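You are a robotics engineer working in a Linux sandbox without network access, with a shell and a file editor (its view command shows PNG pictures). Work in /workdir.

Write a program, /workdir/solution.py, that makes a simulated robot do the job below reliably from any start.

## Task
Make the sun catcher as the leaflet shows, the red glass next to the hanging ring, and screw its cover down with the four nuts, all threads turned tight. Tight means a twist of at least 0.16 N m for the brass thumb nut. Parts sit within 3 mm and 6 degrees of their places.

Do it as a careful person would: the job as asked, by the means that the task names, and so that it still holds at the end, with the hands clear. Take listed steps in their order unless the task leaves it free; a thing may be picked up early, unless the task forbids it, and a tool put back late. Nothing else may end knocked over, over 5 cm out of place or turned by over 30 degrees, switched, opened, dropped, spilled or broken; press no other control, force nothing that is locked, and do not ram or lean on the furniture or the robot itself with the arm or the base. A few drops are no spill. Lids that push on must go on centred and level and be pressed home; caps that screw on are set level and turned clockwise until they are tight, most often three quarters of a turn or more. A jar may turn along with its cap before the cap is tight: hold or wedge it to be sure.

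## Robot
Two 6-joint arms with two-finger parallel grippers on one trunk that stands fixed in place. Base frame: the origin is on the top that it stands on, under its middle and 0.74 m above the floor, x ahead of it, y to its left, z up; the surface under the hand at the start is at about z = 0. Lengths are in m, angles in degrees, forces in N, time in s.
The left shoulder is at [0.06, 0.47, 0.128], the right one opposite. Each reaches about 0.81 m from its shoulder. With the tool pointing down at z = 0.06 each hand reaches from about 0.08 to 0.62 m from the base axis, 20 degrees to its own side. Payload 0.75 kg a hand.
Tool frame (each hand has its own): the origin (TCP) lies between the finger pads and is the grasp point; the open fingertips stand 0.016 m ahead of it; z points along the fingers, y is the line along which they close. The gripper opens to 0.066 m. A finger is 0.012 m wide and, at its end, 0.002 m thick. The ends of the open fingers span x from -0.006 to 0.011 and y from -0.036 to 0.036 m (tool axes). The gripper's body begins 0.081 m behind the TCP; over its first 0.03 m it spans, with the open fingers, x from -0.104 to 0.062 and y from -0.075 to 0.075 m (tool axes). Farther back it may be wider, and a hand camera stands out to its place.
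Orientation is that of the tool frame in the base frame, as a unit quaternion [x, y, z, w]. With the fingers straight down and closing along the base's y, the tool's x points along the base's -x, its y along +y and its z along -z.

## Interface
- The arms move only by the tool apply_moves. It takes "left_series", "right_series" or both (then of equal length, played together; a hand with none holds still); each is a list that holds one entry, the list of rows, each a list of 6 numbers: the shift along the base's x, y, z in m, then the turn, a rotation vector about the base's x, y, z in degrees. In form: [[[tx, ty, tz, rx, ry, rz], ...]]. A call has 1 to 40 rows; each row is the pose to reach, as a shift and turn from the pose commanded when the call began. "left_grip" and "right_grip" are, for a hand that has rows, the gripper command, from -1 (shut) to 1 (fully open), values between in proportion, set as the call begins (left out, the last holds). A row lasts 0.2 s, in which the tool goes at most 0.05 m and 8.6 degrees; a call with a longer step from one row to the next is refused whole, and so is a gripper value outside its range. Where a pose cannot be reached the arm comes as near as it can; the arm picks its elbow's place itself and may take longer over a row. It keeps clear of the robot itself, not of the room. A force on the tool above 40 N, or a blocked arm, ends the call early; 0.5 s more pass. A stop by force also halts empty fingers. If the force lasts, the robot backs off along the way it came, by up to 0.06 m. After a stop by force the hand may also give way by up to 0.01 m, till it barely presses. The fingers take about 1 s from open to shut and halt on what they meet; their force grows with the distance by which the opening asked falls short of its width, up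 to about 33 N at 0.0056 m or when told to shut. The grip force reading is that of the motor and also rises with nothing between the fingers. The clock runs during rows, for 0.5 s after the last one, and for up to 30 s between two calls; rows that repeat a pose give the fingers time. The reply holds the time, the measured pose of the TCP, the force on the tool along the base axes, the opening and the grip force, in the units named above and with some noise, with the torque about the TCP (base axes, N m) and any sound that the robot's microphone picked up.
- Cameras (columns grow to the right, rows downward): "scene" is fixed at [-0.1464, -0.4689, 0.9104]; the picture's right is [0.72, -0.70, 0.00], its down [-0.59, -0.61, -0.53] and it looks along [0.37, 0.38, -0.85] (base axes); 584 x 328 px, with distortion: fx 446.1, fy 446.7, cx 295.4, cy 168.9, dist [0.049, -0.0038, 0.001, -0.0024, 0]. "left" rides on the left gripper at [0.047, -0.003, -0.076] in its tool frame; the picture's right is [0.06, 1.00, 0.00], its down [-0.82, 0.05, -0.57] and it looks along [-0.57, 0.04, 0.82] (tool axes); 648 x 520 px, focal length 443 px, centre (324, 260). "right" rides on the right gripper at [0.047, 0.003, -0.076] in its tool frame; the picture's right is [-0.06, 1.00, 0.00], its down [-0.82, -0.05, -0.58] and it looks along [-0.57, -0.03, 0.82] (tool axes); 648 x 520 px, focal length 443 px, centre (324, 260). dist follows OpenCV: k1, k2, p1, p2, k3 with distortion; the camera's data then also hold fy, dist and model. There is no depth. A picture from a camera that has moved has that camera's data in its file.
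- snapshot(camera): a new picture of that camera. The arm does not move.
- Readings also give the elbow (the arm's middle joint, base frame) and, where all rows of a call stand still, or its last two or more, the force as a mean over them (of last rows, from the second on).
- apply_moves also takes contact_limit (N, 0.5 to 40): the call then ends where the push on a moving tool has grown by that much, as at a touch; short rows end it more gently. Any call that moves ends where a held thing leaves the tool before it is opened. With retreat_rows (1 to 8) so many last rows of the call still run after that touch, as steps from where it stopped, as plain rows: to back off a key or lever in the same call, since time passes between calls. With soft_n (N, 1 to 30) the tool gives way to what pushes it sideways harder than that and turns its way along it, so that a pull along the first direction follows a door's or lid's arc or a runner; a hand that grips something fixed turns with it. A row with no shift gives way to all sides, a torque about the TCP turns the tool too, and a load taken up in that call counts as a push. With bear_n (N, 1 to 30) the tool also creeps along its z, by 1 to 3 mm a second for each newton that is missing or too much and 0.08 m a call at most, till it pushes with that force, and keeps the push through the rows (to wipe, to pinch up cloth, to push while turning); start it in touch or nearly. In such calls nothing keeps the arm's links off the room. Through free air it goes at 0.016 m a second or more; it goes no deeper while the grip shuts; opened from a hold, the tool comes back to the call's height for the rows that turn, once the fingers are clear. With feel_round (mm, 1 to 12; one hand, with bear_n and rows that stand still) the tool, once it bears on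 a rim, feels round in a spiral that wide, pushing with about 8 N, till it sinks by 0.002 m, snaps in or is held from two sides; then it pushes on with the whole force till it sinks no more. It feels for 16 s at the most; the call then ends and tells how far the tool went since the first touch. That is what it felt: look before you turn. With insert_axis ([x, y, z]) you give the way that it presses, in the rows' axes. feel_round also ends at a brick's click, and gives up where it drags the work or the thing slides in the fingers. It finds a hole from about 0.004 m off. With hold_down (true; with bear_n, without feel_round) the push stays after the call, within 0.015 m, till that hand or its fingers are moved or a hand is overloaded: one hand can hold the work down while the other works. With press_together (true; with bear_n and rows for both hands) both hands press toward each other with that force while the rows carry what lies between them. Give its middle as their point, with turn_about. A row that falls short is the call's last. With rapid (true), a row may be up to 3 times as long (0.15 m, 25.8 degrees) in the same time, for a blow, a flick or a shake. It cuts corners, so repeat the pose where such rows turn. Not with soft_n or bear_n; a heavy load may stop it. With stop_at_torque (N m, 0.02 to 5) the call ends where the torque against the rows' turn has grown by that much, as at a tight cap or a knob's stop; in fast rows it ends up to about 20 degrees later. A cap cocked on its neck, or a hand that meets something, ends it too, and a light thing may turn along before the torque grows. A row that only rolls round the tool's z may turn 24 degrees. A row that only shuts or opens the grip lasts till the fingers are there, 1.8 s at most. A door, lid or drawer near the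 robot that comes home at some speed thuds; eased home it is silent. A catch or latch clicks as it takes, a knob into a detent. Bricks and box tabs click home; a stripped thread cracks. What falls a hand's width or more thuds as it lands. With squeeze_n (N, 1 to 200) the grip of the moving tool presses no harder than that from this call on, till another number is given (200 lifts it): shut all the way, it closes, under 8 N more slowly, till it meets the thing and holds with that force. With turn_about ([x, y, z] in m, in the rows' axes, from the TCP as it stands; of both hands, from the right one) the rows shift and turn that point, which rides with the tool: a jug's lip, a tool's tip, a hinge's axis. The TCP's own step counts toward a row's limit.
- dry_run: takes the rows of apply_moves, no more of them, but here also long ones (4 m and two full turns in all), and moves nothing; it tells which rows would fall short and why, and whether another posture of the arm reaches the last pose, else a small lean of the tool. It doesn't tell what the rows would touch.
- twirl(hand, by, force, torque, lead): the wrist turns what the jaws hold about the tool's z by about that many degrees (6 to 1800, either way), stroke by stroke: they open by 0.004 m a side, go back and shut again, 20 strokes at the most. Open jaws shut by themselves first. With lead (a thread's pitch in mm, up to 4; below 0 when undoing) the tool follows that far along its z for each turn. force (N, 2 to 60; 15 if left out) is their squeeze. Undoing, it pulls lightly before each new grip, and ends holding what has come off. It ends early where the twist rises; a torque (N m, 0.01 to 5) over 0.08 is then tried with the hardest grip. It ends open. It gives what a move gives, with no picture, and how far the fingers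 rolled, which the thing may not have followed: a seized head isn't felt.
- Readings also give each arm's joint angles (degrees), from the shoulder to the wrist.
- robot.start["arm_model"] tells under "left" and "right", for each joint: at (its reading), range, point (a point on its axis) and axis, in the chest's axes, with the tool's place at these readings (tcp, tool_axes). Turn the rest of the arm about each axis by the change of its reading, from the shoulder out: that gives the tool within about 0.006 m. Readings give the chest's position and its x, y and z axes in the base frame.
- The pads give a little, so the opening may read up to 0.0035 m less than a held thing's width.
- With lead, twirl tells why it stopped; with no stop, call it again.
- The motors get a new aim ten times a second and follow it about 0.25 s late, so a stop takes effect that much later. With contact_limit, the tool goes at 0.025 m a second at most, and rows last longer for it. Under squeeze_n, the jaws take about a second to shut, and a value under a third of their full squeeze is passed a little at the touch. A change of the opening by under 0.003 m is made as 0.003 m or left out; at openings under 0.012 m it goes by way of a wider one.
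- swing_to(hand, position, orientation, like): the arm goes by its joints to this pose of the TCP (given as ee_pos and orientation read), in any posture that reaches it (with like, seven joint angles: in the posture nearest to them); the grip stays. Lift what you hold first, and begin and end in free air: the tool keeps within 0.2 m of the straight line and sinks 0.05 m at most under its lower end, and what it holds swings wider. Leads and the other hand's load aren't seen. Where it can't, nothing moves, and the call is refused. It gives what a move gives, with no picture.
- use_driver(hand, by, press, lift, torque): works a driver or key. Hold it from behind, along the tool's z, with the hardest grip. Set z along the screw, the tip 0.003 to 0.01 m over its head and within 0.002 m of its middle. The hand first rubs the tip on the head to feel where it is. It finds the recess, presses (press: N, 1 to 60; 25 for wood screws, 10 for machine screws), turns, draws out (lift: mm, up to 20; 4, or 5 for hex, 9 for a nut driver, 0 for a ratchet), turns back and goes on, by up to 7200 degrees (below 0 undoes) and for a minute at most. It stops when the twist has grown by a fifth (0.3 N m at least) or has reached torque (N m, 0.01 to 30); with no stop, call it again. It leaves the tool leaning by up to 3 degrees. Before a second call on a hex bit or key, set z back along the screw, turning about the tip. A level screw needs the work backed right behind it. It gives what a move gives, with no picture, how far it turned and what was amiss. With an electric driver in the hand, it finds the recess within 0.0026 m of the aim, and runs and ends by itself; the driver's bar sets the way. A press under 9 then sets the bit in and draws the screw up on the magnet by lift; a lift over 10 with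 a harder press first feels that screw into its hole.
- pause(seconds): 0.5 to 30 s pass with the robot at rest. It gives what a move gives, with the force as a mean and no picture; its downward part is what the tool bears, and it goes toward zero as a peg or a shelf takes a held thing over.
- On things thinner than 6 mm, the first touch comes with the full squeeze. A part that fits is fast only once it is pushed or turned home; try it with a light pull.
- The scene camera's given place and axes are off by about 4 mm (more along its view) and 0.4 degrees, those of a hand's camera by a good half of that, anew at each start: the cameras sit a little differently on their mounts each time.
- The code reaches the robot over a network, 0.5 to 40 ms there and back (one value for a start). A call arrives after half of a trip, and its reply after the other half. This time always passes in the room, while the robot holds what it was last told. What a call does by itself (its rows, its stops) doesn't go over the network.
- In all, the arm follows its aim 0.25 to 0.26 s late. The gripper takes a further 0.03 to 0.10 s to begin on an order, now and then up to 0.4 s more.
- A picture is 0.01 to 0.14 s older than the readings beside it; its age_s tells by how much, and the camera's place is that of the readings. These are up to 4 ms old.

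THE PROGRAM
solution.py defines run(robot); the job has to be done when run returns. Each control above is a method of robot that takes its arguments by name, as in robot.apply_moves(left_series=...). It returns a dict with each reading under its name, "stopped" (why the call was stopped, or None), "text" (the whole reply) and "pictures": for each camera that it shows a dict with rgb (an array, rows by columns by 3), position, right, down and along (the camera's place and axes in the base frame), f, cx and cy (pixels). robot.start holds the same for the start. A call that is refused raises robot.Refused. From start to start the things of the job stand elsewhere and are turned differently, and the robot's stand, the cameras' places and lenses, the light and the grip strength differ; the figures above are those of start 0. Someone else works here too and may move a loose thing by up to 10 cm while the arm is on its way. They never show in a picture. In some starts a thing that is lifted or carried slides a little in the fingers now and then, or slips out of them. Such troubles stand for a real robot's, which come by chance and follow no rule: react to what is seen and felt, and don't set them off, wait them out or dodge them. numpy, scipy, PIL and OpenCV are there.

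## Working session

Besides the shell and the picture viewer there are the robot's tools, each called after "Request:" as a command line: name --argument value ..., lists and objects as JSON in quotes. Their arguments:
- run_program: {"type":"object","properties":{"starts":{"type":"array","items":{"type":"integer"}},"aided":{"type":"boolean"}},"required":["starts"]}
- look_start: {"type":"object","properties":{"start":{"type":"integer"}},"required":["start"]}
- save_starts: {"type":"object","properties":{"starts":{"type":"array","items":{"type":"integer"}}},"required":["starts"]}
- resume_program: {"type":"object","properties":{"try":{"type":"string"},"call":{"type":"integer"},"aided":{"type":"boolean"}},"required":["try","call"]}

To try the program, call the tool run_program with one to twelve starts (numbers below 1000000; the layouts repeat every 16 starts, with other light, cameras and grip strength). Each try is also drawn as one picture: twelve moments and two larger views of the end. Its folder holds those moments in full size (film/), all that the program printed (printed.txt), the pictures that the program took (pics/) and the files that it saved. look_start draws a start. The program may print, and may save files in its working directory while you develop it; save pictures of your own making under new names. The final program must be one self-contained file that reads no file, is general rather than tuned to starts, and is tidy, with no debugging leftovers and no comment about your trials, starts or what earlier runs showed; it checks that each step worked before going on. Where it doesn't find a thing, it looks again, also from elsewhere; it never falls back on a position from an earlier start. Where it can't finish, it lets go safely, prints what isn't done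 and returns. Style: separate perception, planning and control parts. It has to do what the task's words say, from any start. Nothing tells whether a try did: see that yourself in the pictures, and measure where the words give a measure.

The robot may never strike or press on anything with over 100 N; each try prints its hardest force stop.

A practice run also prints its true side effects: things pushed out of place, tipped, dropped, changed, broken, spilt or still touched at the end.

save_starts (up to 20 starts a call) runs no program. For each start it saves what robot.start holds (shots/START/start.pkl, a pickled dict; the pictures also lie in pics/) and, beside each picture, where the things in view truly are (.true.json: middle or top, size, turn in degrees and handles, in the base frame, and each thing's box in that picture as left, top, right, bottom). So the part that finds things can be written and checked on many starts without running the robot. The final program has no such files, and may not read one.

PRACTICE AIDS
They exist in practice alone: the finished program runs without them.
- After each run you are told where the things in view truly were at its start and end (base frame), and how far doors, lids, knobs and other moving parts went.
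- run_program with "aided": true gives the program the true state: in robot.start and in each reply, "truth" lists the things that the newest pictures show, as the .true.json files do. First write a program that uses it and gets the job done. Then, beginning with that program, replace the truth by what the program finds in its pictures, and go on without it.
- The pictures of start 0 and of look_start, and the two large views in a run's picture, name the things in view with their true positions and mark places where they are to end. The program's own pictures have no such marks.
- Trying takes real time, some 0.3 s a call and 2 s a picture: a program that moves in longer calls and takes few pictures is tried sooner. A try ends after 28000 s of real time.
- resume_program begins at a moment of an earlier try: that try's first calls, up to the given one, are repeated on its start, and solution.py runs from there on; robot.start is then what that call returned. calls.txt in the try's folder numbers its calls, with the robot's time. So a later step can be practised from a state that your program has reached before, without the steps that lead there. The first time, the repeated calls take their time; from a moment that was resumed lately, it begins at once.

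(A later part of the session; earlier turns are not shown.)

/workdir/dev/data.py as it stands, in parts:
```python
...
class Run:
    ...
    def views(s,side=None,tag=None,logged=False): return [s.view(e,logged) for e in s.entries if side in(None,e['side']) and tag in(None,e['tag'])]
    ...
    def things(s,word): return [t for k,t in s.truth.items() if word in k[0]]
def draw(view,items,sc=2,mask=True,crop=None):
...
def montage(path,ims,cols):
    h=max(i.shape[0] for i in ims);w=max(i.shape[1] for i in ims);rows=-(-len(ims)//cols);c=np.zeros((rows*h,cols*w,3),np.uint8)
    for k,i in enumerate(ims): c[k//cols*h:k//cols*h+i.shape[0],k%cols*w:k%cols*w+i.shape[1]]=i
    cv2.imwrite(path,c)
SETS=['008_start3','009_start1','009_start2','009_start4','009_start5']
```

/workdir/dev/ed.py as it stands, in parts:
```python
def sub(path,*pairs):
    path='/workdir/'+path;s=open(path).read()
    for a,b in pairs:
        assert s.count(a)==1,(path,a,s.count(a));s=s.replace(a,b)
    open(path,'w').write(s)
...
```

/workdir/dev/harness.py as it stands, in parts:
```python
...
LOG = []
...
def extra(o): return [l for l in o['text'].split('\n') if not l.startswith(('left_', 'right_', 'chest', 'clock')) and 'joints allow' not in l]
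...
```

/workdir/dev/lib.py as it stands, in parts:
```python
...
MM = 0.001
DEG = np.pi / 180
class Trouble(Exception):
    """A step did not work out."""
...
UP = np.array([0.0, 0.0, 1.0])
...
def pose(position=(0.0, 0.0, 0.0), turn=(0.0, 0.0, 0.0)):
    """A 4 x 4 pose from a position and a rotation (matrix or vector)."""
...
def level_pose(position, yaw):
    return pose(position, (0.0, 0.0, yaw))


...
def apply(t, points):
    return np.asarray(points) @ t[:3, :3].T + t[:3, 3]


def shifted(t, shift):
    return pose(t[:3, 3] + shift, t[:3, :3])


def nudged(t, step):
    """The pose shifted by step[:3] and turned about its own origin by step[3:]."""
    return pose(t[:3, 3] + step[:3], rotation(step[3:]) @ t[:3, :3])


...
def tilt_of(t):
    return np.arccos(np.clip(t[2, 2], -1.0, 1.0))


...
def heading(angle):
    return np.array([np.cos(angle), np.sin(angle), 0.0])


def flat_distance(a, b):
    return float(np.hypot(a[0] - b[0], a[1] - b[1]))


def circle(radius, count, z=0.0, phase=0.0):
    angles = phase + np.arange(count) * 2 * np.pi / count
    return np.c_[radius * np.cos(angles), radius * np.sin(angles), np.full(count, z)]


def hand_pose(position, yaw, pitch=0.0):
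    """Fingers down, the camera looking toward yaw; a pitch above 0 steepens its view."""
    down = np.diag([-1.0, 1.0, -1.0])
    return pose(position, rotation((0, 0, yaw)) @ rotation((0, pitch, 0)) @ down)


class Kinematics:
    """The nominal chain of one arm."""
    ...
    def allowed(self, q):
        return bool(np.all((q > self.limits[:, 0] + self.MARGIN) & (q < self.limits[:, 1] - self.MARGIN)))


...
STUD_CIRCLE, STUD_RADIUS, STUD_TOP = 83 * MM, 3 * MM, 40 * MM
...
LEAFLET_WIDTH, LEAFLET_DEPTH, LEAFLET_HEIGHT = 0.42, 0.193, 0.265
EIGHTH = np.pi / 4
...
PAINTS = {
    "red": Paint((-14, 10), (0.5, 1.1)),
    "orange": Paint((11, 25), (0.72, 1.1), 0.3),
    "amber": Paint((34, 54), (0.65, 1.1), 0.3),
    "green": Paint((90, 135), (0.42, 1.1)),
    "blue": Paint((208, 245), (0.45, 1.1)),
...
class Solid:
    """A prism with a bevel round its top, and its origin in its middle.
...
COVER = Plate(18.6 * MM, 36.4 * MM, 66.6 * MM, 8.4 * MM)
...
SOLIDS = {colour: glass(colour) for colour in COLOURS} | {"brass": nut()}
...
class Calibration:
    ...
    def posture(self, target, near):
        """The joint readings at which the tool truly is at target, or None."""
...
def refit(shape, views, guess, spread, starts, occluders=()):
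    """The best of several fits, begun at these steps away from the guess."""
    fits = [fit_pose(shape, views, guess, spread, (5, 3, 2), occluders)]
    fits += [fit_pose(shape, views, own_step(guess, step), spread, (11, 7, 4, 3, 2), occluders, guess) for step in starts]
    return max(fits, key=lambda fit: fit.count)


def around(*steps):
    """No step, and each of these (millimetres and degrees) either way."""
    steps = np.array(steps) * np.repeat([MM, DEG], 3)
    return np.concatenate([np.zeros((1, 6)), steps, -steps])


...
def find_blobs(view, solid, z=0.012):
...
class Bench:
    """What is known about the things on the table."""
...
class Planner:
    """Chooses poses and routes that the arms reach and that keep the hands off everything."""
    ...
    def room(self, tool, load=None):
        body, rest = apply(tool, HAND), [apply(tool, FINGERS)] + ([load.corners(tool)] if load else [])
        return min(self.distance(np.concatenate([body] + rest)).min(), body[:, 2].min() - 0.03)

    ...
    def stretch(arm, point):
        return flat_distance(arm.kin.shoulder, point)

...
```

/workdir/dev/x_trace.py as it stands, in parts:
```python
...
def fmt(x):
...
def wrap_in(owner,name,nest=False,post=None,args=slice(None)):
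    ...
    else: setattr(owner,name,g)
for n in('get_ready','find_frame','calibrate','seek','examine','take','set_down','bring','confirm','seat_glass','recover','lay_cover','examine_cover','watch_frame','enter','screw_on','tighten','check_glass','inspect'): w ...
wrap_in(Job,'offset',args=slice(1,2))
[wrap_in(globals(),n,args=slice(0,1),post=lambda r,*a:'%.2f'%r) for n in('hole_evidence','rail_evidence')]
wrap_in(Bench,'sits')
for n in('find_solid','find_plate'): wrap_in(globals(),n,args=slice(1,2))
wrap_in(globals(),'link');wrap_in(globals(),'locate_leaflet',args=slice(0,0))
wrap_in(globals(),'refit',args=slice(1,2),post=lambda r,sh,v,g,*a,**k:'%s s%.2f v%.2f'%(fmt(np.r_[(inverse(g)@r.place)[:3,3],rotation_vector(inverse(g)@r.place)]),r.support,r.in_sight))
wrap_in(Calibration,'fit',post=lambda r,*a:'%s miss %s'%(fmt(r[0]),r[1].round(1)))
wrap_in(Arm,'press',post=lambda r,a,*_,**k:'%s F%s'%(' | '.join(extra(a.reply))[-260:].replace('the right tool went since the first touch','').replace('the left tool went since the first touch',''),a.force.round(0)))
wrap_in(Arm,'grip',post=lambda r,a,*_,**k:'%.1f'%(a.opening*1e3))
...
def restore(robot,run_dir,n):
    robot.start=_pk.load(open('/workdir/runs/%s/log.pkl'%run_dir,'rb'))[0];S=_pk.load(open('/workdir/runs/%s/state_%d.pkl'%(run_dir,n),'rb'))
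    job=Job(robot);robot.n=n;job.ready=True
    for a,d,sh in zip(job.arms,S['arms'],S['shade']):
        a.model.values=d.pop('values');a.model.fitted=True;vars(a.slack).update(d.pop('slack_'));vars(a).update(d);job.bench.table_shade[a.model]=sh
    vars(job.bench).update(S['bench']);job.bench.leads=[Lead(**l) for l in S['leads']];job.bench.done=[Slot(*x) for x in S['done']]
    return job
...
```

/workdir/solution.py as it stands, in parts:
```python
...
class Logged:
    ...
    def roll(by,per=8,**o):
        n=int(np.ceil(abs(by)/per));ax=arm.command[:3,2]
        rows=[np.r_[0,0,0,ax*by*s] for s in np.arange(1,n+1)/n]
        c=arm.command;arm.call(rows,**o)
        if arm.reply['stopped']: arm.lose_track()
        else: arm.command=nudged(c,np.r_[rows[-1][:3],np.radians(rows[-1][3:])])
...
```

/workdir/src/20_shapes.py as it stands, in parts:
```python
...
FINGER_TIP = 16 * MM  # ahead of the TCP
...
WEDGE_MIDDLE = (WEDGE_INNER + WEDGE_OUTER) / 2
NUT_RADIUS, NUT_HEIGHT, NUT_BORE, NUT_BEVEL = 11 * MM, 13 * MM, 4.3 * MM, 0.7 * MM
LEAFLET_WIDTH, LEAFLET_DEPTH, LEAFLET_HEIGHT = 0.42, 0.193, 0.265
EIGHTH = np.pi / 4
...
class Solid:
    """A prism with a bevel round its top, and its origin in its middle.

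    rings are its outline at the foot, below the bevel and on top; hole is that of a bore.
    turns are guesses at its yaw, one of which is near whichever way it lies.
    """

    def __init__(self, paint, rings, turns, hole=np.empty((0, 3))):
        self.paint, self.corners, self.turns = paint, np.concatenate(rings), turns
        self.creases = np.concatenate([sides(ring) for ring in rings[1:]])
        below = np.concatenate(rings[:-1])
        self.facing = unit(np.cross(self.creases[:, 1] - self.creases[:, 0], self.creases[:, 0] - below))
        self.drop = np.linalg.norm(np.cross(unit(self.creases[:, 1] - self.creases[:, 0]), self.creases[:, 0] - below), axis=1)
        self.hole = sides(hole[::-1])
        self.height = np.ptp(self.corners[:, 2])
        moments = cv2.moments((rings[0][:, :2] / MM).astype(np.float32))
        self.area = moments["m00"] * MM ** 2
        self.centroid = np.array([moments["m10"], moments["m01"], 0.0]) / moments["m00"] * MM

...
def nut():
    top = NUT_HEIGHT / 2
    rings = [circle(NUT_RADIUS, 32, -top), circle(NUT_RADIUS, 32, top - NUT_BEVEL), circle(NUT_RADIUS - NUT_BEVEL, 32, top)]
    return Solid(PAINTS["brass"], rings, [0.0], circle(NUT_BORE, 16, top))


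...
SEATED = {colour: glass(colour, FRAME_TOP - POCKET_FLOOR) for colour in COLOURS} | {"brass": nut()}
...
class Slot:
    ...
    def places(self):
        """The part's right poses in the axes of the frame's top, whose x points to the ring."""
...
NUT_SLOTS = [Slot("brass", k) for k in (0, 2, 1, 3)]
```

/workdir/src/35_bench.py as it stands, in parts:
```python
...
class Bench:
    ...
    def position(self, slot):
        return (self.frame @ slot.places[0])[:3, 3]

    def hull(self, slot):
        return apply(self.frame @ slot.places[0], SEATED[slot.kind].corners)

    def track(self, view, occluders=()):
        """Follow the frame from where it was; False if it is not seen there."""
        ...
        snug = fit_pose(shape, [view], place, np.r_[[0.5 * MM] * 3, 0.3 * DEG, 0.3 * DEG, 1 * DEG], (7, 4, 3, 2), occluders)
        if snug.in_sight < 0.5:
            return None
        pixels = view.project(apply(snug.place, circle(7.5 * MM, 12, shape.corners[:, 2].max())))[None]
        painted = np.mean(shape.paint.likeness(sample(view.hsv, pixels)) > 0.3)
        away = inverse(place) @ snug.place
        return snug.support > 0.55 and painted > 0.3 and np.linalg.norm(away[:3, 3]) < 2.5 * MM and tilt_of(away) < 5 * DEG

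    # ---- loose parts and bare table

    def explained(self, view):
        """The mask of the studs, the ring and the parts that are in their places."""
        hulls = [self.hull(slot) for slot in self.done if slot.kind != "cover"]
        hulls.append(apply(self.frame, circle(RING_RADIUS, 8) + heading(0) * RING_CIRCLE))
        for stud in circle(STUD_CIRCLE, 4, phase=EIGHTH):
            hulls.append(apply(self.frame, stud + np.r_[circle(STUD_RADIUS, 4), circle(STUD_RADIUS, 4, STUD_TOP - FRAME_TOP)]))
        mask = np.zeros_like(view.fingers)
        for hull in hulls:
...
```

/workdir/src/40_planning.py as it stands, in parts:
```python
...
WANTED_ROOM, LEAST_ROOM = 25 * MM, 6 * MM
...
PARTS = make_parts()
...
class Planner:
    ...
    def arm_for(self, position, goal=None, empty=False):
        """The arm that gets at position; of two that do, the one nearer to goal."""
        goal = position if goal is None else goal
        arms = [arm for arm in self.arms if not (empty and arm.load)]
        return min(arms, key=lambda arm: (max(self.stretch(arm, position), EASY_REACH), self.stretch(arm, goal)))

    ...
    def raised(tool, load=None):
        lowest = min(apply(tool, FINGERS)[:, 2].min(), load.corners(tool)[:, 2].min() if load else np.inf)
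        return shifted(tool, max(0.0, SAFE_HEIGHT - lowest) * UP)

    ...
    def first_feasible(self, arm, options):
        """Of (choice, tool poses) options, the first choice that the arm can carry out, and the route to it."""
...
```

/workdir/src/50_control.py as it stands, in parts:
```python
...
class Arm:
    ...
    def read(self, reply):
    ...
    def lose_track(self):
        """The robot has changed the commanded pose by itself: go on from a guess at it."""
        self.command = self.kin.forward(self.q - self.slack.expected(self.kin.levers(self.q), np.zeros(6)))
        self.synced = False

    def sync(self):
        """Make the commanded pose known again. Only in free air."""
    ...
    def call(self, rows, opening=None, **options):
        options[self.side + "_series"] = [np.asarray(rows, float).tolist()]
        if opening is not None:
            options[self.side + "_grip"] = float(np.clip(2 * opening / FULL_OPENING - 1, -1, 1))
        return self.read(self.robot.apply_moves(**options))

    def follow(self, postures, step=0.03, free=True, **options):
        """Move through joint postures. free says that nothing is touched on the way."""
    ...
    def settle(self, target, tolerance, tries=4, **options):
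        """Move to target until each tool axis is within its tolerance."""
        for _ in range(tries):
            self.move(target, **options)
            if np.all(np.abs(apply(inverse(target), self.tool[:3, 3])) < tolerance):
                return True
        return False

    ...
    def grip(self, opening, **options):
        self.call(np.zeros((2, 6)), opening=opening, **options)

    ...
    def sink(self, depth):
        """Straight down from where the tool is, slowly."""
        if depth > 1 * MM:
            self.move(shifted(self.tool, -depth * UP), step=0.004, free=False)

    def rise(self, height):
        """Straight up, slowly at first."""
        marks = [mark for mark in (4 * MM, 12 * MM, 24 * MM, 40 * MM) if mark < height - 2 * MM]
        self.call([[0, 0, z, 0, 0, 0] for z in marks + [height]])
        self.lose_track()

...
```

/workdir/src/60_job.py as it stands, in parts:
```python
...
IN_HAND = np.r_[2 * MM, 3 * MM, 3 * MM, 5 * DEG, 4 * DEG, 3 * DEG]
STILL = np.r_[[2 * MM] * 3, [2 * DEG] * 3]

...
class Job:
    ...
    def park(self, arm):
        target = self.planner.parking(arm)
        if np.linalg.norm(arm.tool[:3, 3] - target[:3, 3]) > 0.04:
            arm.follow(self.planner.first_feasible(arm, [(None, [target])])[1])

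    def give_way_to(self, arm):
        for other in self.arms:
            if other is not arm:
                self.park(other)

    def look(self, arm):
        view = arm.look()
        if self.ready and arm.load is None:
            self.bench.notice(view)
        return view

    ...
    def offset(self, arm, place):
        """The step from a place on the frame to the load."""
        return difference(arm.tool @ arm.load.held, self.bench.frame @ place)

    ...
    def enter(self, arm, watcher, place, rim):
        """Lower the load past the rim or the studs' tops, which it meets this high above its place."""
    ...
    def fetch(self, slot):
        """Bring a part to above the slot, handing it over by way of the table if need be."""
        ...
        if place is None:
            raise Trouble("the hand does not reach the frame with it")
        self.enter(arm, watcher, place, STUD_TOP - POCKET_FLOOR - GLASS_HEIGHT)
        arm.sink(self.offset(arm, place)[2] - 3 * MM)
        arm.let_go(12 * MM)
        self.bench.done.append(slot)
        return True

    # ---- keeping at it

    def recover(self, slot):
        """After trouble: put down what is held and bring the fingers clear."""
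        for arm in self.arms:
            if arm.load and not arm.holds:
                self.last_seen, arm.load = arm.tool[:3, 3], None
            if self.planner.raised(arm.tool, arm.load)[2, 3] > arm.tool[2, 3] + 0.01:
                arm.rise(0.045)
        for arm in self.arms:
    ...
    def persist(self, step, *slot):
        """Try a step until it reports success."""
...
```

View /workdir/dev/a.png

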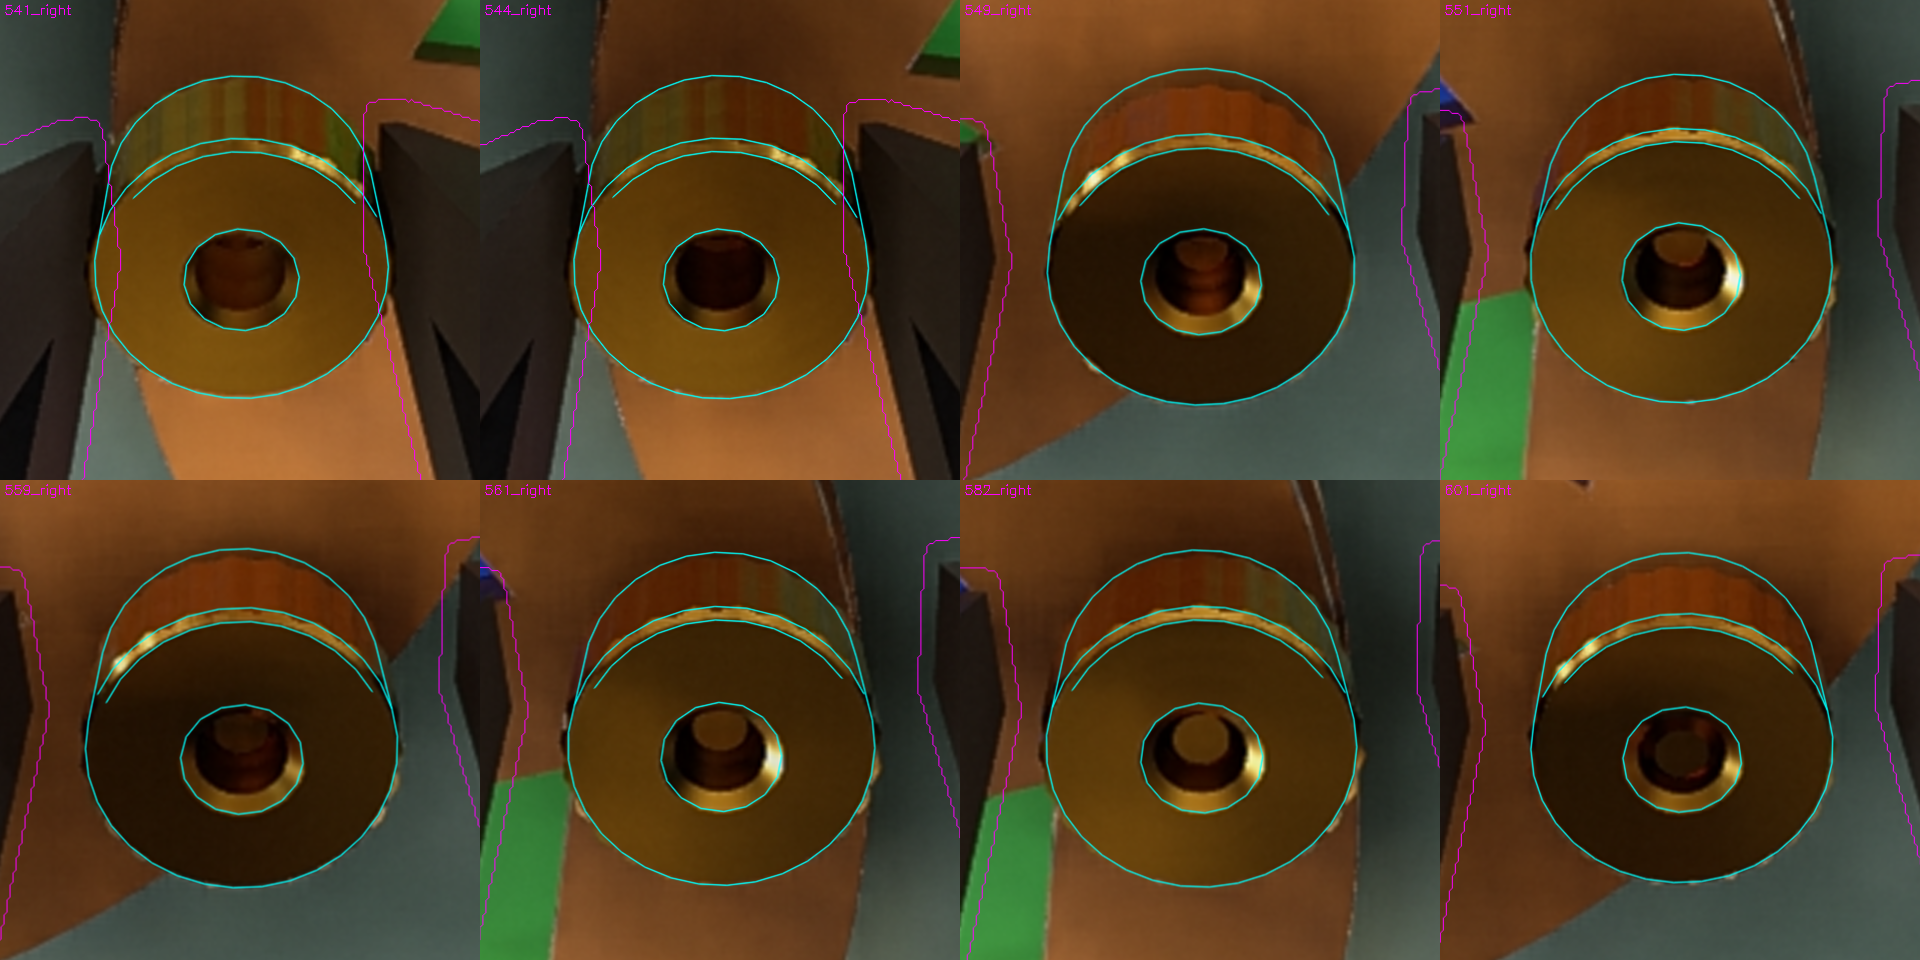

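```bash
cd /workdir && ls shots; ls shots/0 shots/0/pics; cat > /tmp/b.py <<'EOF'
import sys;sys.path.insert(0,'/workdir/dev')
from data import *
import json,glob,types
for s in range(16):
    st=pickle.load(open(f'shots/{s}/start.pkl','rb'))
    T={}
    for f in glob.glob(f'shots/{s}/pics/*.true.json'):
        j=json.load(open(f));j=j if isinstance(j,list) else j.get('things',j.get('truth'))
        for t in j: T[t['name']]=t
    fr,lf=T['round pocket frame'],T['sun catcher leaflet']
    yaw=np.radians(fr['yaw']);c=np.r_[fr['centre'][:2],0]+.0105*heading(yaw+np.pi/2)*-1*-1
    b=Bench();ly=np.radians(lf['yaw'])+np.pi/2;b.leaflet=level_pose(np.r_[lf['centre'][:2],0]-heading(ly)*LEAFLET_DEPTH/2,ly)
    arms=[types.SimpleNamespace(kin=Kinematics(st,a)) for a in('right','left')];P=Planner(arms,b)
    out=[]
    for k in range(4):
        p=c+heading(yaw+(2*k+1)*EIGHTH)*STUD_CIRCLE
        r=np.array([P.room(hand_pose(p+.048*UP,y)) for y in np.arange(36)*10*DEG])
        out.append('(%3.0f %4.0f) st %3.0f min %3.0f ok %2d'%(p[0]*1e3,p[1]*1e3,min(P.stretch(a,p) for a in arms)*1e3,r.min()*1e3,(r>.015).sum()))
    print(s,' | '.join(out))
EOF
python /tmp/b.py
```

```text
0
1
10
11
12
13
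14
15
2
3
4
5
6
7
8
9
shots/0:
pics
start.pkl

shots/0/pics:
000_left.json
000_left.png
000_left.true.json
000_right.json
000_right.png
000_right.true.json
000_scene.json
000_scene.png
000_scene.true.json
0 (267   83) st 439 min  99 ok 36 | (149   83) st 397 min  29 ok 36 | (149  -34) st 445 min  11 ok 31 | (267  -34) st 483 min  99 ok 36Traceback (most recent call last):
  File "/tmp/b.py", line 10, in <module>
    fr,lf=T['round pocket frame'],T['sun catcher leaflet']
                                  ~^^^^^^^^^^^^^^^^^^^^^^^
KeyError: 'sun catcher leaflet'
```

```bash
cd /workdir && cat > /tmp/a.py <<'EOF'
import sys;sys.path.insert(0,'/workdir/dev')
from data import *
ims=[]
N=SOLIDS['brass']
for name in SETS[:3]:
    R=Run(name);n=0
    for v in R.views(tag='close'):
        for b in find_blobs(v,N):
            d=np.linalg.norm(b.position-v.eye);sl=d/(v.eye[2]-.01)
            if .6<b.size<2 and d<.24 and sl>1.25 and n<6 and any(flat_distance(t['centre'],b.position)<.03 for t in R.things('nut')):
                ims.append(draw(v,[],sc=6,mask=False,crop=(b.pixel,32)));n+=1
montage('dev/a.png',ims[:15],5)
EOF
python /tmp/a.py; sed -i "s/    fr,lf=T\['round pocket frame'\],T\['sun catcher leaflet'\]/    fr=[t for k,t in T.items() if 'frame' in k][0];lf=[t for k,t in T.items() if 'leaflet' in k or 'sheet' in k or 'card' in k]\n    if not lf: print(s,list(T));continue\n    lf=lf[0]/" /tmp/b.py; python /tmp/b.py
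```

```text
0 (267   83) st 439 min  99 ok 36 | (149   83) st 397 min  29 ok 36 | (149  -34) st 445 min  11 ok 31 | (267  -34) st 483 min  99 ok 36
1 ['round pocket frame', 'amber glass sun', 'orange glass wedge', 'red glass wedge', 'green glass wedge', 'blue glass wedge', 'fretted cover', 'brass thumb nut', 'slab glass board']
2 ['round pocket frame', 'amber glass sun', 'orange glass wedge', 'red glass wedge', 'green glass wedge', 'blue glass wedge', 'fretted cover', 'brass thumb nut', 'slab glass board', 'fretwork board']
3 (244   89) st 424 min  99 ok 36 | (214  -25) st 471 min  58 ok 36 | (327  -55) st 493 min  77 ok 36 | (358   58) st 508 min  44 ok 36
4 ['round pocket frame', 'amber glass sun', 'orange glass wedge', 'red glass wedge', 'green glass wedge', 'blue glass wedge', 'fretted cover', 'brass thumb nut', 'fretwork board']
5 ['round pocket frame', 'amber glass sun', 'orange glass wedge', 'red glass wedge', 'green glass wedge', 'blue glass wedge', 'fretted cover', 'brass thumb nut', 'slab glass board', 'fretwork board']
6 (406  -83) st 519 min  62 ok 36 | (396   33) st 551 min  75 ok 36 | (279   23) st 498 min  99 ok 36 | (289  -94) st 441 min  99 ok 36
7 ['round pocket frame', 'amber glass sun', 'orange glass wedge', 'red glass wedge', 'green glass wedge', 'blue glass wedge', 'fretted cover', 'brass thumb nut', 'slab glass board']
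8 ['round pocket frame', 'amber glass sun', 'orange glass wedge', 'red glass wedge', 'green glass wedge', 'blue glass wedge', 'fretted cover', 'brass thumb nut', 'fretwork board']
9 (359  -31) st 531 min  92 ok 36 | (351   86) st 481 min  99 ok 36 | (234   78) st 429 min  89 ok 36 | (242  -39) st 468 min  88 ok 36
10 (269  -52) st 467 min  99 ok 36 | (384  -79) st 508 min  74 ok 36 | (410   36) st 558 min  51 ok 36 | (296   62) st 471 min  99 ok 36
11 ['round pocket frame', 'amber glass sun', 'orange glass wedge', 'red glass wedge', 'green glass wedge', 'blue glass wedge', 'fretted cover', 'brass thumb nut', 'slab glass board', 'fretwork board']
12 ['round pocket frame', 'amber glass sun', 'orange glass wedge', 'red glass wedge', 'green glass wedge', 'blue glass wedge', 'fretted cover', 'brass thumb nut', 'slab glass board']
13 ['round pocket frame', 'amber glass sun', 'orange glass wedge', 'red glass wedge', 'green glass wedge', 'blue glass wedge', 'fretted cover', 'brass thumb nut', 'slab glass board']
14 ['round pocket frame', 'amber glass sun', 'orange glass wedge', 'red glass wedge', 'green glass wedge', 'blue glass wedge', 'fretted cover', 'brass thumb nut', 'slab glass board', 'fretwork board']
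15 ['round pocket frame', 'amber glass sun', 'orange glass wedge', 'red glass wedge', 'green glass wedge', 'blue glass wedge', 'fretted cover', 'brass thumb nut', 'fretwork board', 'slab glass board']
```

View /workdir/dev/a.png

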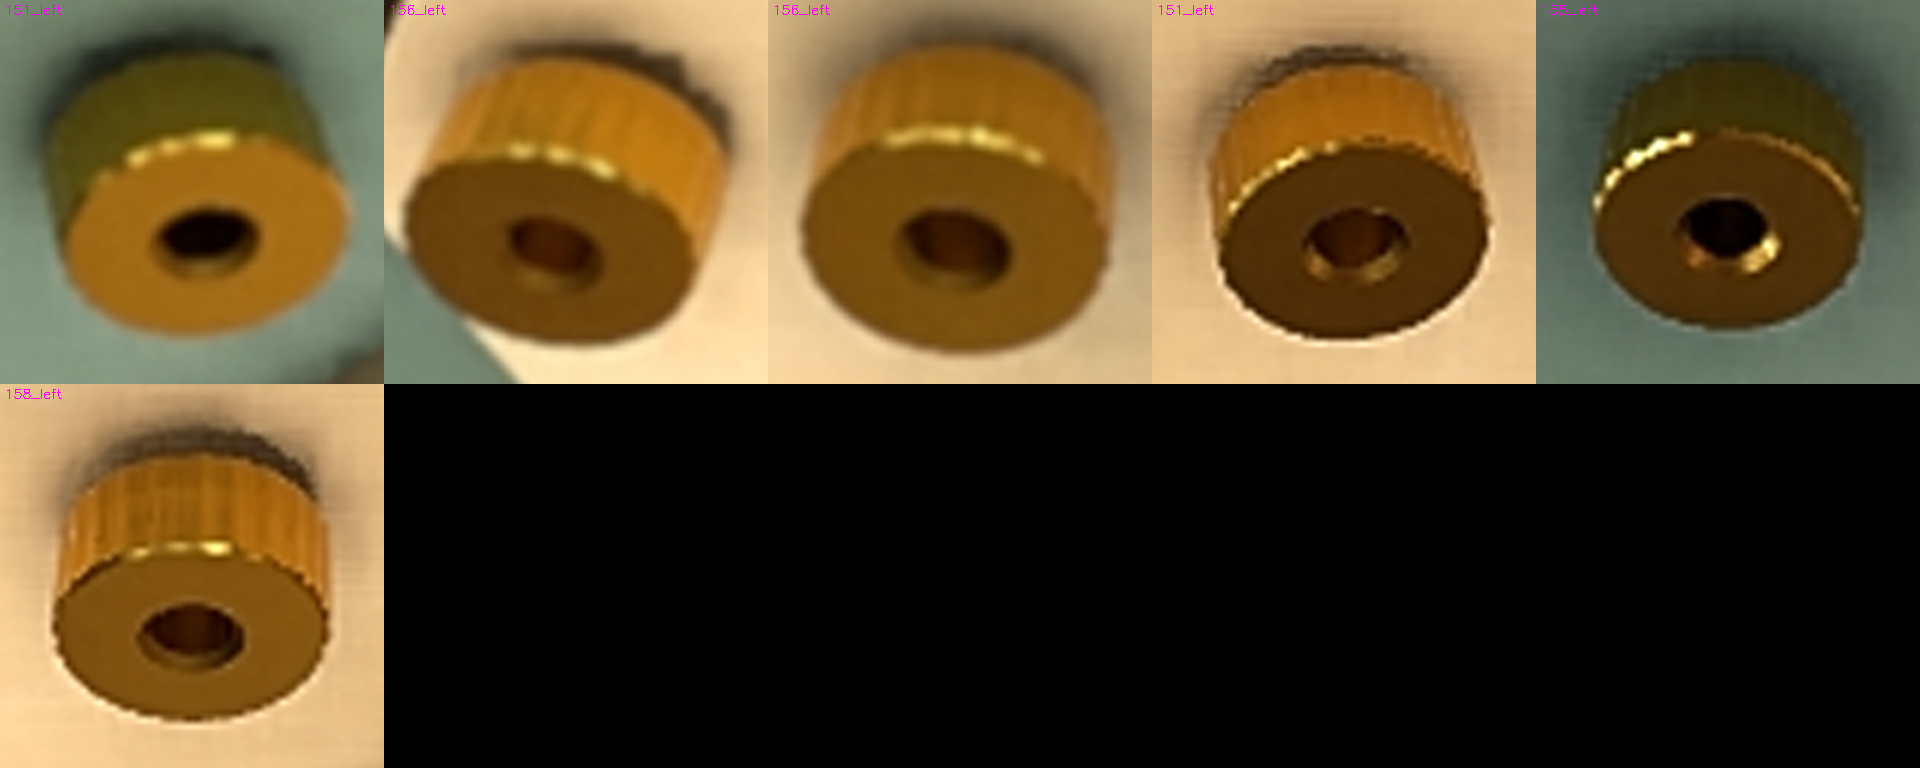

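```bash
cd /workdir && cat > /tmp/a.py <<'EOF'
import sys;sys.path.insert(0,'/workdir/dev')
from data import *
R=Run('016_start3');D=[]
N=SOLIDS['brass']
for v in R.views(logged=True)[::2]:
    T=v.entry['truth'];c=[t for t in T if 'cover' in t['name']][0];n=[t for t in T if 'nut' in t['name'] and t['centre'][2]>.02][0]
    if c['tilt']>0 or n['tilt']>0: continue
    g=level_pose(np.r_[c['centre'][:2],.027],np.radians(c['yaw']))
    f=refit(COVER,[v],g,np.r_[5*MM,5*MM,.5*MM,.2*DEG,.2*DEG,3*DEG],around((3,0,0,0,0,0)),[apply(pose(n['centre']),N.corners)])
    D.append((v,pose(np.array(n['centre'])+f.position-g[:3,3])))
def mk(r,col,bev,bore):
    top=6.5*MM
    return Solid(PAINTS['brass'],[circle(r*MM,32,-top+col*MM),circle(r*MM,32,top-bev*MM),circle((r-bev)*MM,32,top)],[0.],circle(bore*MM,16,top))
for r,col,bev,bore in [(11,0,.7,4.3)]+list(itertools.product((11,11.25),(1.5,2,2.5,3),(.6,.9),(4.3,))):
    S=mk(r,col,bev,bore);E=[];s=[]
    for v,g in D:
        f=refit(S,[v],g,np.r_[2*MM,2*MM,3*MM,5*DEG,5*DEG,1*DEG],[])
        E.append(np.r_[(f.position-g[:3,3])*1e3,tilt_of(f.place)/DEG]);s.append(f.support)
    print(r,col,bev,bore,'s %.3f'%np.mean(s),np.mean(E,0),np.std(E,0))
EOF
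python /tmp/a.py
```

```text
11 0 0.7 4.3 s 0.640 [-0.06  0.13  0.62  3.44] [0.51 0.49 1.23 1.93]
11 1.5 0.6 4.3 s 0.725 [0.1  0.15 0.74 3.29] [0.62 0.51 0.83 2.46]
11 1.5 0.9 4.3 s 0.579 [0.18 0.24 1.1  3.01] [0.6  0.49 0.69 1.62]
11 2 0.6 4.3 s 0.728 [0.21 0.27 0.99 2.92] [0.68 0.57 0.77 2.06]
11 2 0.9 4.3 s 0.597 [0.25 0.36 1.35 2.82] [0.65 0.55 0.6  1.34]
11 2.5 0.6 4.3 s 0.739 [0.34 0.36 1.29 2.99] [0.7  0.63 0.7  2.34]
11 2.5 0.9 4.3 s 0.596 [0.38 0.47 1.62 2.73] [0.72 0.64 0.66 1.34]
11 3 0.6 4.3 s 0.733 [0.44 0.44 1.39 2.47] [0.71 0.42 0.59 1.99]
11 3 0.9 4.3 s 0.609 [0.49 0.49 1.79 2.28] [0.72 0.43 0.72 1.44]
11.25 1.5 0.6 4.3 s 0.666 [-0.19 -0.02  0.04  2.98] [0.5  0.55 1.49 3.05]
11.25 1.5 0.9 4.3 s 0.569 [-0.18  0.08  0.23  3.64] [0.57 0.57 1.4  2.17]
11.25 2 0.6 4.3 s 0.700 [-0.17 -0.2  -0.2   2.99] [0.52 0.57 1.06 2.57]
11.25 2 0.9 4.3 s 0.586 [-0.13 -0.09  0.13  3.82] [0.56 0.56 0.91 2.44]
11.25 2.5 0.6 4.3 s 0.708 [-0.1  -0.09 -0.06  2.7 ] [0.6  0.59 0.78 2.04]
11.25 2.5 0.9 4.3 s 0.588 [0.03 0.06 0.51 3.45] [0.57 0.57 0.84 2.58]
11.25 3 0.6 4.3 s 0.723 [0.03 0.03 0.27 2.53] [0.54 0.65 0.71 2.59]
11.25 3 0.9 4.3 s 0.590 [0.08 0.12 0.61 3.32] [0.55 0.61 0.63 2.99]
```

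```bash
cd /workdir && sed -i 's/^for r,col,bev,bore in .*/for r,col,bev,bore in itertools.product((11,11.15),(2.5,3),(.3,.45),(4.15,4.3,4.45)):/' /tmp/a.py && python /tmp/a.py
```

```text
11 2.5 0.3 4.15 s 0.701 [0.27 0.22 0.82 2.73] [0.68 0.64 0.59 1.6 ]
11 2.5 0.3 4.3 s 0.717 [0.25 0.22 0.74 2.47] [0.67 0.64 0.59 1.85]
11 2.5 0.3 4.45 s 0.706 [0.2  0.2  0.63 2.4 ] [0.65 0.63 0.64 1.83]
11 2.5 0.45 4.15 s 0.706 [0.31 0.3  1.08 2.75] [0.7  0.65 0.63 1.94]
11 2.5 0.45 4.3 s 0.724 [0.32 0.31 1.08 2.61] [0.67 0.63 0.7  1.77]
11 2.5 0.45 4.45 s 0.696 [0.25 0.27 0.89 2.43] [0.69 0.62 0.67 1.89]
11 3 0.3 4.15 s 0.677 [0.38 0.32 1.01 2.37] [0.73 0.42 0.43 1.9 ]
11 3 0.3 4.3 s 0.690 [0.38 0.33 0.99 2.05] [0.7  0.42 0.44 1.65]
11 3 0.3 4.45 s 0.689 [0.33 0.31 0.85 1.96] [0.71 0.42 0.51 1.62]
11 3 0.45 4.15 s 0.687 [0.44 0.41 1.32 2.78] [0.69 0.4  0.46 2.52]
11 3 0.45 4.3 s 0.723 [0.42 0.4  1.31 2.48] [0.67 0.4  0.55 2.67]
11 3 0.45 4.45 s 0.708 [0.38 0.34 1.18 2.34] [0.68 0.38 0.73 2.16]
11.15 2.5 0.3 4.15 s 0.692 [0.03 0.01 0.13 2.65] [0.62 0.57 0.82 2.45]
11.15 2.5 0.3 4.3 s 0.689 [0.05 0.03 0.23 2.69] [0.61 0.59 0.97 2.75]
11.15 2.5 0.3 4.45 s 0.709 [0.07 0.03 0.27 2.57] [0.57 0.57 1.12 2.68]
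11.15 2.5 0.45 4.15 s 0.692 [0.09 0.06 0.44 2.72] [0.6  0.57 0.93 2.47]
11.15 2.5 0.45 4.3 s 0.713 [0.11 0.09 0.49 2.54] [0.61 0.57 1.05 2.63]
11.15 2.5 0.45 4.45 s 0.720 [0.07 0.07 0.39 2.58] [0.59 0.56 0.95 2.62]
11.15 3 0.3 4.15 s 0.699 [0.17 0.11 0.45 2.61] [0.6  0.65 0.85 2.75]
11.15 3 0.3 4.3 s 0.710 [0.18 0.12 0.48 2.33] [0.59 0.65 0.91 2.87]
11.15 3 0.3 4.45 s 0.718 [0.17 0.11 0.45 2.34] [0.55 0.63 0.89 2.99]
11.15 3 0.45 4.15 s 0.702 [0.16 0.15 0.58 2.6 ] [0.61 0.67 0.76 2.78]
11.15 3 0.45 4.3 s 0.729 [0.19 0.17 0.67 2.42] [0.56 0.64 0.79 3.02]
11.15 3 0.45 4.45 s 0.739 [0.19 0.17 0.64 2.29] [0.54 0.62 0.86 2.98]
```

```bash
cd /workdir && cat > /tmp/e.py <<'EOF'
import sys;sys.path.insert(0,'/workdir/dev')
from ed import *
sub('src/20_shapes.py',
('''NUT_RADIUS, NUT_HEIGHT, NUT_BORE, NUT_BEVEL = 11 * MM, 13 * MM, 4.3 * MM, 0.7 * MM
''','''NUT_RADIUS, NUT_HEIGHT, NUT_BORE, NUT_BEVEL, NUT_COLLAR = 11.15 * MM, 13 * MM, 4.4 * MM, 0.5 * MM, 3 * MM
THREAD_PITCH, THREAD_LENGTH = 1 * MM, 6 * MM  # a nut slides down its stud to this far above the cover
'''),
('''    rings are its outline at the foot, below the bevel and on top; hole is that of a bore.''',
'''    rings are its outlines from the foot up to the bevel and on top; hole is that of a bore.'''),
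('cv2.moments((rings[0][:, :2]','cv2.moments((rings[-2][:, :2]'),
('''    rings = [circle(NUT_RADIUS, 32, -top), circle(NUT_RADIUS, 32, top - NUT_BEVEL), circle(NUT_RADIUS - NUT_BEVEL, 32, top)]
    return Solid(PAINTS["brass"], rings, [0.0], circle(NUT_BORE, 16, top))
''','''    profile = [(0.6 * NUT_RADIUS, -top), (NUT_RADIUS, NUT_COLLAR - top), (NUT_RADIUS, top - NUT_BEVEL), (NUT_RADIUS - NUT_BEVEL, top)]
    return Solid(PAINTS["brass"], [circle(radius, 32, z) for radius, z in profile], [0.0], circle(NUT_BORE, 16, top))
'''))
sub('src/35_bench.py',
('''        return apply(self.frame @ slot.places[0], SEATED[slot.kind].corners)
''','''        corners = apply(self.frame @ slot.places[0], SEATED[slot.kind].corners)
        return np.r_[corners, corners + THREAD_LENGTH * UP] if slot.kind == "brass" else corners
'''),
('''    # ---- loose parts and bare table
''','''    def nut_on_stud(self, view, slot):
        """The middle of the nut that the view shows on the slot's stud, or None."""
        guess = shifted(self.frame @ slot.places[0], THREAD_LENGTH / 2 * UP)
        spread = np.r_[2 * MM, 2 * MM, 4 * MM, [1 * DEG] * 3]
        fit = refit(SOLIDS["brass"], [view], guess, spread, around((3, 0, 0, 0, 0, 0), (0, 3, 0, 0, 0, 0), (0, 0, 3, 0, 0, 0)))
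        there = fit.support > 0.5 and fit.in_sight > 0.5 and flat_distance(fit.position, guess[:3, 3]) < 5 * MM
        return fit.position if there else None

    # ---- loose parts and bare table
'''))
s=open('src/40_planning.py').read()
s+='''
    # ---- turning a nut

    @staticmethod
    def astride(middle, tool):
        """The upright pose, facing as tool does, with the fingertips beside a nut whose middle is there."""
        return hand_pose(middle + (FINGER_TIP - 2 * MM) * UP, np.arctan2(*-tool[1::-1, 0]))

    def sweep(self, arm, middle):
        """The lowest and highest wrist angle between which the hand can turn above a nut, and the route to there."""
        tool = self.astride(middle, arm.tool)
        angles = np.radians(np.arange(-165, 166, 15))
        postures = (arm.model.posture(tool @ pose(turn=turn * UP), arm.q) for turn in (0.0, np.pi))
        q = next((q for q in postures if q is not None), None)
        if q is None:
            raise Trouble(f"the {arm.side} hand does not reach the stud")
        tools = [arm.model.tool(np.r_[q[:5], angle]) for angle in angles]
        rooms = np.array([self.room(tool) for tool in tools])
        ends = [(first, last) for first, last in itertools.combinations(range(len(angles)), 2)
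                if last - first >= 4 and rooms[first:last + 1].min() > 2 * LEAST_ROOM]
        ends.sort(key=lambda pair: pair[0] - pair[1])
        return self.first_feasible(arm, ((angles[[first, last]], [self.raised(tools[first])] + tools[first:last:3] + [tools[last]])
                                         for first, last in ends if (last - first) % 3 == 1))
'''
open('src/40_planning.py','w').write(s)
sub('src/50_control.py',
('''    def rise(self, height):''','''    def roll(self, by, pace, sink=0.0, **options):
        """Turn the wrist alone, clockwise from above if by is above 0; False if that is cut short."""
        whole = np.r_[-sink * UP, self.command[:3, 2] * by]
        steps = np.linspace(0, 1, int(abs(by) / pace) + 2)[1:, None] * whole
        self.call(np.c_[steps[:, :3], np.degrees(steps[:, 3:])], **options)
        self.command = nudged(self.command, whole)
        if self.reply["stopped"] or "out of reach" in self.reply["text"]:
            self.lose_track()
            return False
        return True

    def rise(self, height):'''))
sub('src/60_job.py',
('''    # ---- keeping at it
''','''    # ---- the nuts

    def start_nut(self, slot):
        """Slide a nut down its stud and give it the first turn."""
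        arm, place = self.fetch(slot)
        self.enter(arm, arm, place, NUT_HEIGHT)
        arm.sink(self.offset(arm, place)[2] - THREAD_LENGTH + 1 * MM)
        arm.roll(self.planner.spare_roll(arm), 8 * DEG, 1.5 * MM, stop_at_torque=SNUG)
        arm.load = None
        arm.grip(NUT_OPENING)
        self.bench.done.append(slot)
        return True

    def straddle(self, arm, slot):
        """Centre the open fingers on the slot's nut; return the nut's height above its seat."""
        view = arm.look()
        self.bench.track(view)
        nut, seat = self.bench.nut_on_stud(view, slot), self.bench.position(slot)
        if nut is None:
            raise Trouble("the nut is not seen on its stud")
        target = self.planner.astride(np.r_[nut[:2], seat[2]], arm.tool)
        if arm.tool[2, 3] > target[2, 3] + 0.02:
            arm.settle(shifted(target, 0.02 * UP), np.array([2.0, 2.0, 3.0]) * MM, step=0.01)
        arm.settle(target, np.array([0.8, 0.8, 1.3]) * MM, tries=3, step=0.006)
        return nut[2] - seat[2]

    def stroke(self, arm, slot, start, by, hard):
        """Take a new grip with the wrist at start and turn; return how far, and whether the nut resisted."""
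        if not arm.synced:
            arm.sync()
        if abs(start - arm.q[5]) > 5 * DEG:
            arm.roll(start - arm.q[5], 20 * DEG)
        self.straddle(arm, slot)
        arm.grip(0.0, squeeze_n=200 if hard else 20)
        if abs(arm.opening - PARTS["brass"].width) > 4 * MM:
            raise Trouble("the fingers did not close on the nut")
        start = arm.q[5]
        through = arm.roll(by, (3 if hard else 10) * DEG, by / TURN * THREAD_PITCH, stop_at_torque=TIGHT if hard else SNUG)
        turned = arm.q[5] - start
        arm.grip(NUT_OPENING, squeeze_n=200)
        return turned, not through

    def screw(self, slot, most=9 * TURN, snug=False):
        """Turn the nut down until it is tight, or by most; return how far it went and whether it is tight."""
        arm = self.planner.arm_for(self.bench.position(slot))
        self.give_way_to(arm)
        (low, high), route = self.planner.sweep(arm, self.bench.position(slot))
        arm.follow(route, opening=NUT_OPENING)
        total, tight, short_strokes = 0.0, False, 4 * snug
        while total < most - 10 * DEG and not tight:
            by = min(high - low, most - total, 60 * DEG if short_strokes else TURN)
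            start = low if arm.q[5] + by > high else arm.q[5]
            turned, resisted = self.stroke(arm, slot, start, by, hard=short_strokes > 0)
            total, tight = total + turned, resisted and short_strokes > 0
            short_strokes = 4 if resisted else max(0, short_strokes - 1)
        arm.rise(0.04)
        return total, tight

    # ---- keeping at it
'''),
('''STILL = np''','''TURN = 2 * np.pi
SNUG, TIGHT = 0.07, 0.19  # twists in N m
NUT_OPENING = 36 * MM
STILL = np'''))
s=open('src/40_planning.py').read()
s+='''
    def spare_roll(self, arm):
        """How far the wrist can turn clockwise from where it is, half a turn at most."""
        for turn in np.radians(np.arange(10, 181, 10)):
            q = arm.q + np.r_[np.zeros(5), turn]
            if not arm.kin.allowed(q) or self.room(arm.model.tool(q)) < WANTED_ROOM:
                break
        return turn - 10 * DEG
'''
open('src/40_planning.py','w').write(s)
sub('dev/x_trace.py',("'screw_on','tighten',","'start_nut','screw','tighten',"),
("wrap_in(Bench,'sits')","""wrap_in(Bench,'sits')
wrap_in(Job,'straddle',args=slice(0,0),post=lambda r,j,a,s:'h %.1f frame %s'%(r*1e3,fmt(j.bench.frame)))
def _truth():
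    T=next((e['truth'] for e in reversed(LOG) if e['kind']=='view'),None) or []
    return ' '.join('%s %s y%.0f t%s'%(t['name'][-3:],(np.array(t['centre'])*1e3).round().astype(int),t['yaw'],t['tilt']) for t in T if 'nut' in t['name'] and t['centre'][2]>.025 or 'cover' in t['name'])
wrap_in(Arm,'roll',args=slice(0,0),post=lambda r,a,by,*_,**k:'%.0f %s q6 %.0f Tz %.2f gf %.0f %s %s'%(by/DEG,r,a.q[5]/DEG,a.torque[2],a.reply[a.side+'_grip_force'],' | '.join(extra(a.reply))[-150:],_truth() if k else ''))"""))
EOF
python /tmp/e.py
cat > dev/x_res.py <<'EOF'
def experiment(robot):
    job=restore(robot,'013_start3',444)
    A,C,B,D=NUT_SLOTS
    job.persist(job.start_nut,A);job.screw(A,4*TURN)
    job.persist(job.start_nut,C);job.screw(C)
    job.screw(A)
    job.persist(job.start_nut,B);job.screw(B)
    job.persist(job.start_nut,D);job.screw(D)
    job.persist(lambda s:True,D)
    for s in (A,C,B,D): job.screw(s,snug=True)
    job.persist(lambda s:True,D)
    for a in job.arms: job.park(a)
EOF
python dev/build.py dev/x_trace.py dev/x_res.py
```

```text
(no output)
```

Request:
resume_program --try "013_start3" --call 444 --aided true

```text
start 3: the program ran to its end; ended at 647 s after 27 calls; force stops 0; side effects: none; picture: runs/018_start3/film.png
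truly, at the start (base frame, m): round pocket frame middle [0.296, 0.014, 0.02], turned 75.0 degrees; amber glass sun middle [0.287, -0.37, 0.014], turned -134.0 degrees; orange glass wedge middle [0.426, -0.273, 0.013], turned 9.0 degrees; red glass wedge middle [0.395, -0.368, 0.013], turned 158.0 degrees; red glass wedge middle [-0.001, -0.159, 0.009], turned 107.0 degrees; orange glass wedge middle [0.369, -0.25, 0.017], turned -2.0 degrees; green glass wedge middle [0.101, -0.17, 0.009], turned 150.0 degrees; blue glass wedge middle [0.307, -0.237, 0.017], turned 13.0 degrees; blue glass wedge middle [0.158, -0.342, 0.017], turned -152.0 degrees; green glass wedge middle [0.424, -0.171, 0.013], turned -104.0 degrees; fretted cover middle [0.313, 0.26, 0.023], turned -90.0 degrees; brass thumb nut middle [0.125, 0.31, 0.007], turned 103.0 degrees; brass thumb nut middle [0.031, 0.214, 0.007], turned -59.0 degrees; brass thumb nut middle [0.025, 0.167, 0.007], turned 148.0 degrees; sun catcher leaflet middle [0.565, -0.025, 0.133], turned -88.0 degrees; slab glass board middle [0.285, -0.25, 0.004], turned -90.0 degrees
truly, at the end (base frame, m): round pocket frame middle [0.295, 0.015, 0.02], turned 79.0 degrees; amber glass sun middle [0.305, 0.013, 0.012], turned -78.0 degrees; red glass wedge middle [0.262, 0.043, 0.012], turned 147.0 degrees; red glass wedge middle [0.255, 0.003, 0.012], turned -168.0 degrees; orange glass wedge middle [0.277, -0.03, 0.012], turned -124.0 degrees; green glass wedge middle [0.316, -0.037, 0.012], turned -78.0 degrees; fretted cover middle [0.305, 0.014, 0.024], turned -101.0 degrees; brass thumb nut middle [0.236, -0.033, 0.039], turned 35.0 degrees; brass thumb nut middle [0.031, 0.214, 0.007], turned -59.0 degrees; brass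 thumb nut middle [0.025, 0.167, 0.007], turned 148.0 degrees; slab glass board middle [0.285, -0.25, 0.004], turned -90.0 degrees; fretwork board middle [0.285, 0.26, 0.01], turned -90.0 degrees; sun catcher leaflet middle [0.565, -0.025, 0.133], turned -88.0 degrees
Traceback (most recent call last):
  File "solution.py", line 2005, in run
    (globals().get('experiment') or _plain_run)(r)
    ~~~~~~~~~~~~~~~~~~~~~~~~~~~~~~~~~~~~~~~~~~~^^^
  File "solution.py", line 2106, in experiment
    job.persist(job.start_nut,A);job.screw(A,4*TURN)
                                 ~~~~~~~~~^^^^^^^^^^
  File "solution.py", line 2040, in g
    try: r=f(*a,**k)
           ~^^^^^^^^
  File "solution.py", line 1912, in screw
    self.give_way_to(arm)
    ~~~~~~~~~~~~~~~~^^^^^
  File "solution.py", line 1544, in give_way_to
    self.park(other)
    ~~~~~~~~~^^^^^^^
  File "solution.py", line 1539, in park
    arm.follow(self.planner.first_feasible(arm, [(None, [target])])[1])
               ~~~~~~~~~~~~~~~~~~~~~~~~~~~^^^^^^^^^^^^^^^^^^^^^^^^^
  File "solution.py", line 1155, in first_feasible
    raise Trouble(f"the {arm.side} hand finds no way there")
<run_path>.Trouble: the left hand finds no way there
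```

```bash
cd /workdir && grep -v -e 'settle' -e 'grip' -e refit runs/018_start3/trace.txt | cut -c1-300; tail -5 runs/018_start3/printed.txt
```

```text
   0    0.0  start_nut brass0
   0    0.0  seek brass0
   0    0.0  examine L brass (124 313 12)
 452  623.6        find_solid #495 #498 -> fit([125 313 7 y-22 t1] s0.92 v1.00 n151) 
 452  623.6      = [125 313 7 y-22 t1] 
 452  623.6    = L [125 313 7 y-22 t1] 
 452  623.6    take L brass0 [125 313 7 y-22 t1]
 452  623.6      dry run refused left hand would fall short: row 2, 3, 4, 5 (row 2: the arm would meet the robot's body; short by 0.006 m and 0
 452  623.6      grasp L -> lean 0 room 21 stretch 170 stops 2 
 461  631.1    bring L brass0 L
 464  635.8      track #510 True <0.2 3.5 -0.6|0.0 -0.0 -0.3>
 464  635.8    = [59 59 22 y-90 t0] 
 464  635.8    enter L L [59 59 22 y-90 t0] 0.013
 466  637.0      offset L -> <-0.3 0.1 13.3|-3.1 -1.8 -1.0> 
 468  638.3      offset L -> <-0.1 0.4 6.5|0.1 -0.2 0.1> 
 468  638.3      offset L -> <-0.1 0.4 6.5|0.1 -0.2 0.1> 
 468  638.3    offset L -> <-0.1 0.4 6.5|0.1 -0.2 0.1> 
 470  646.3    roll  -> 170 True q6 -175 Tz 0.17 gf 32  ver [305  14  24] y-101 t0 nut [236 -33  46] y-159 t3 
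 471  647.5  = True 
 471  647.5  DONE brass0 state 471 [303 15 12 y169 t0]
 471  647.5  screw brass0 25.133
 471  647.5  !! screw the left hand finds no way there
    arm.follow(self.planner.first_feasible(arm, [(None, [target])])[1])
               ~~~~~~~~~~~~~~~~~~~~~~~~~~~^^^^^^^^^^^^^^^^^^^^^^^^^
  File "solution.py", line 1155, in first_feasible
    raise Trouble(f"the {arm.side} hand finds no way there")
<run_path>.Trouble: the left hand finds no way there
```

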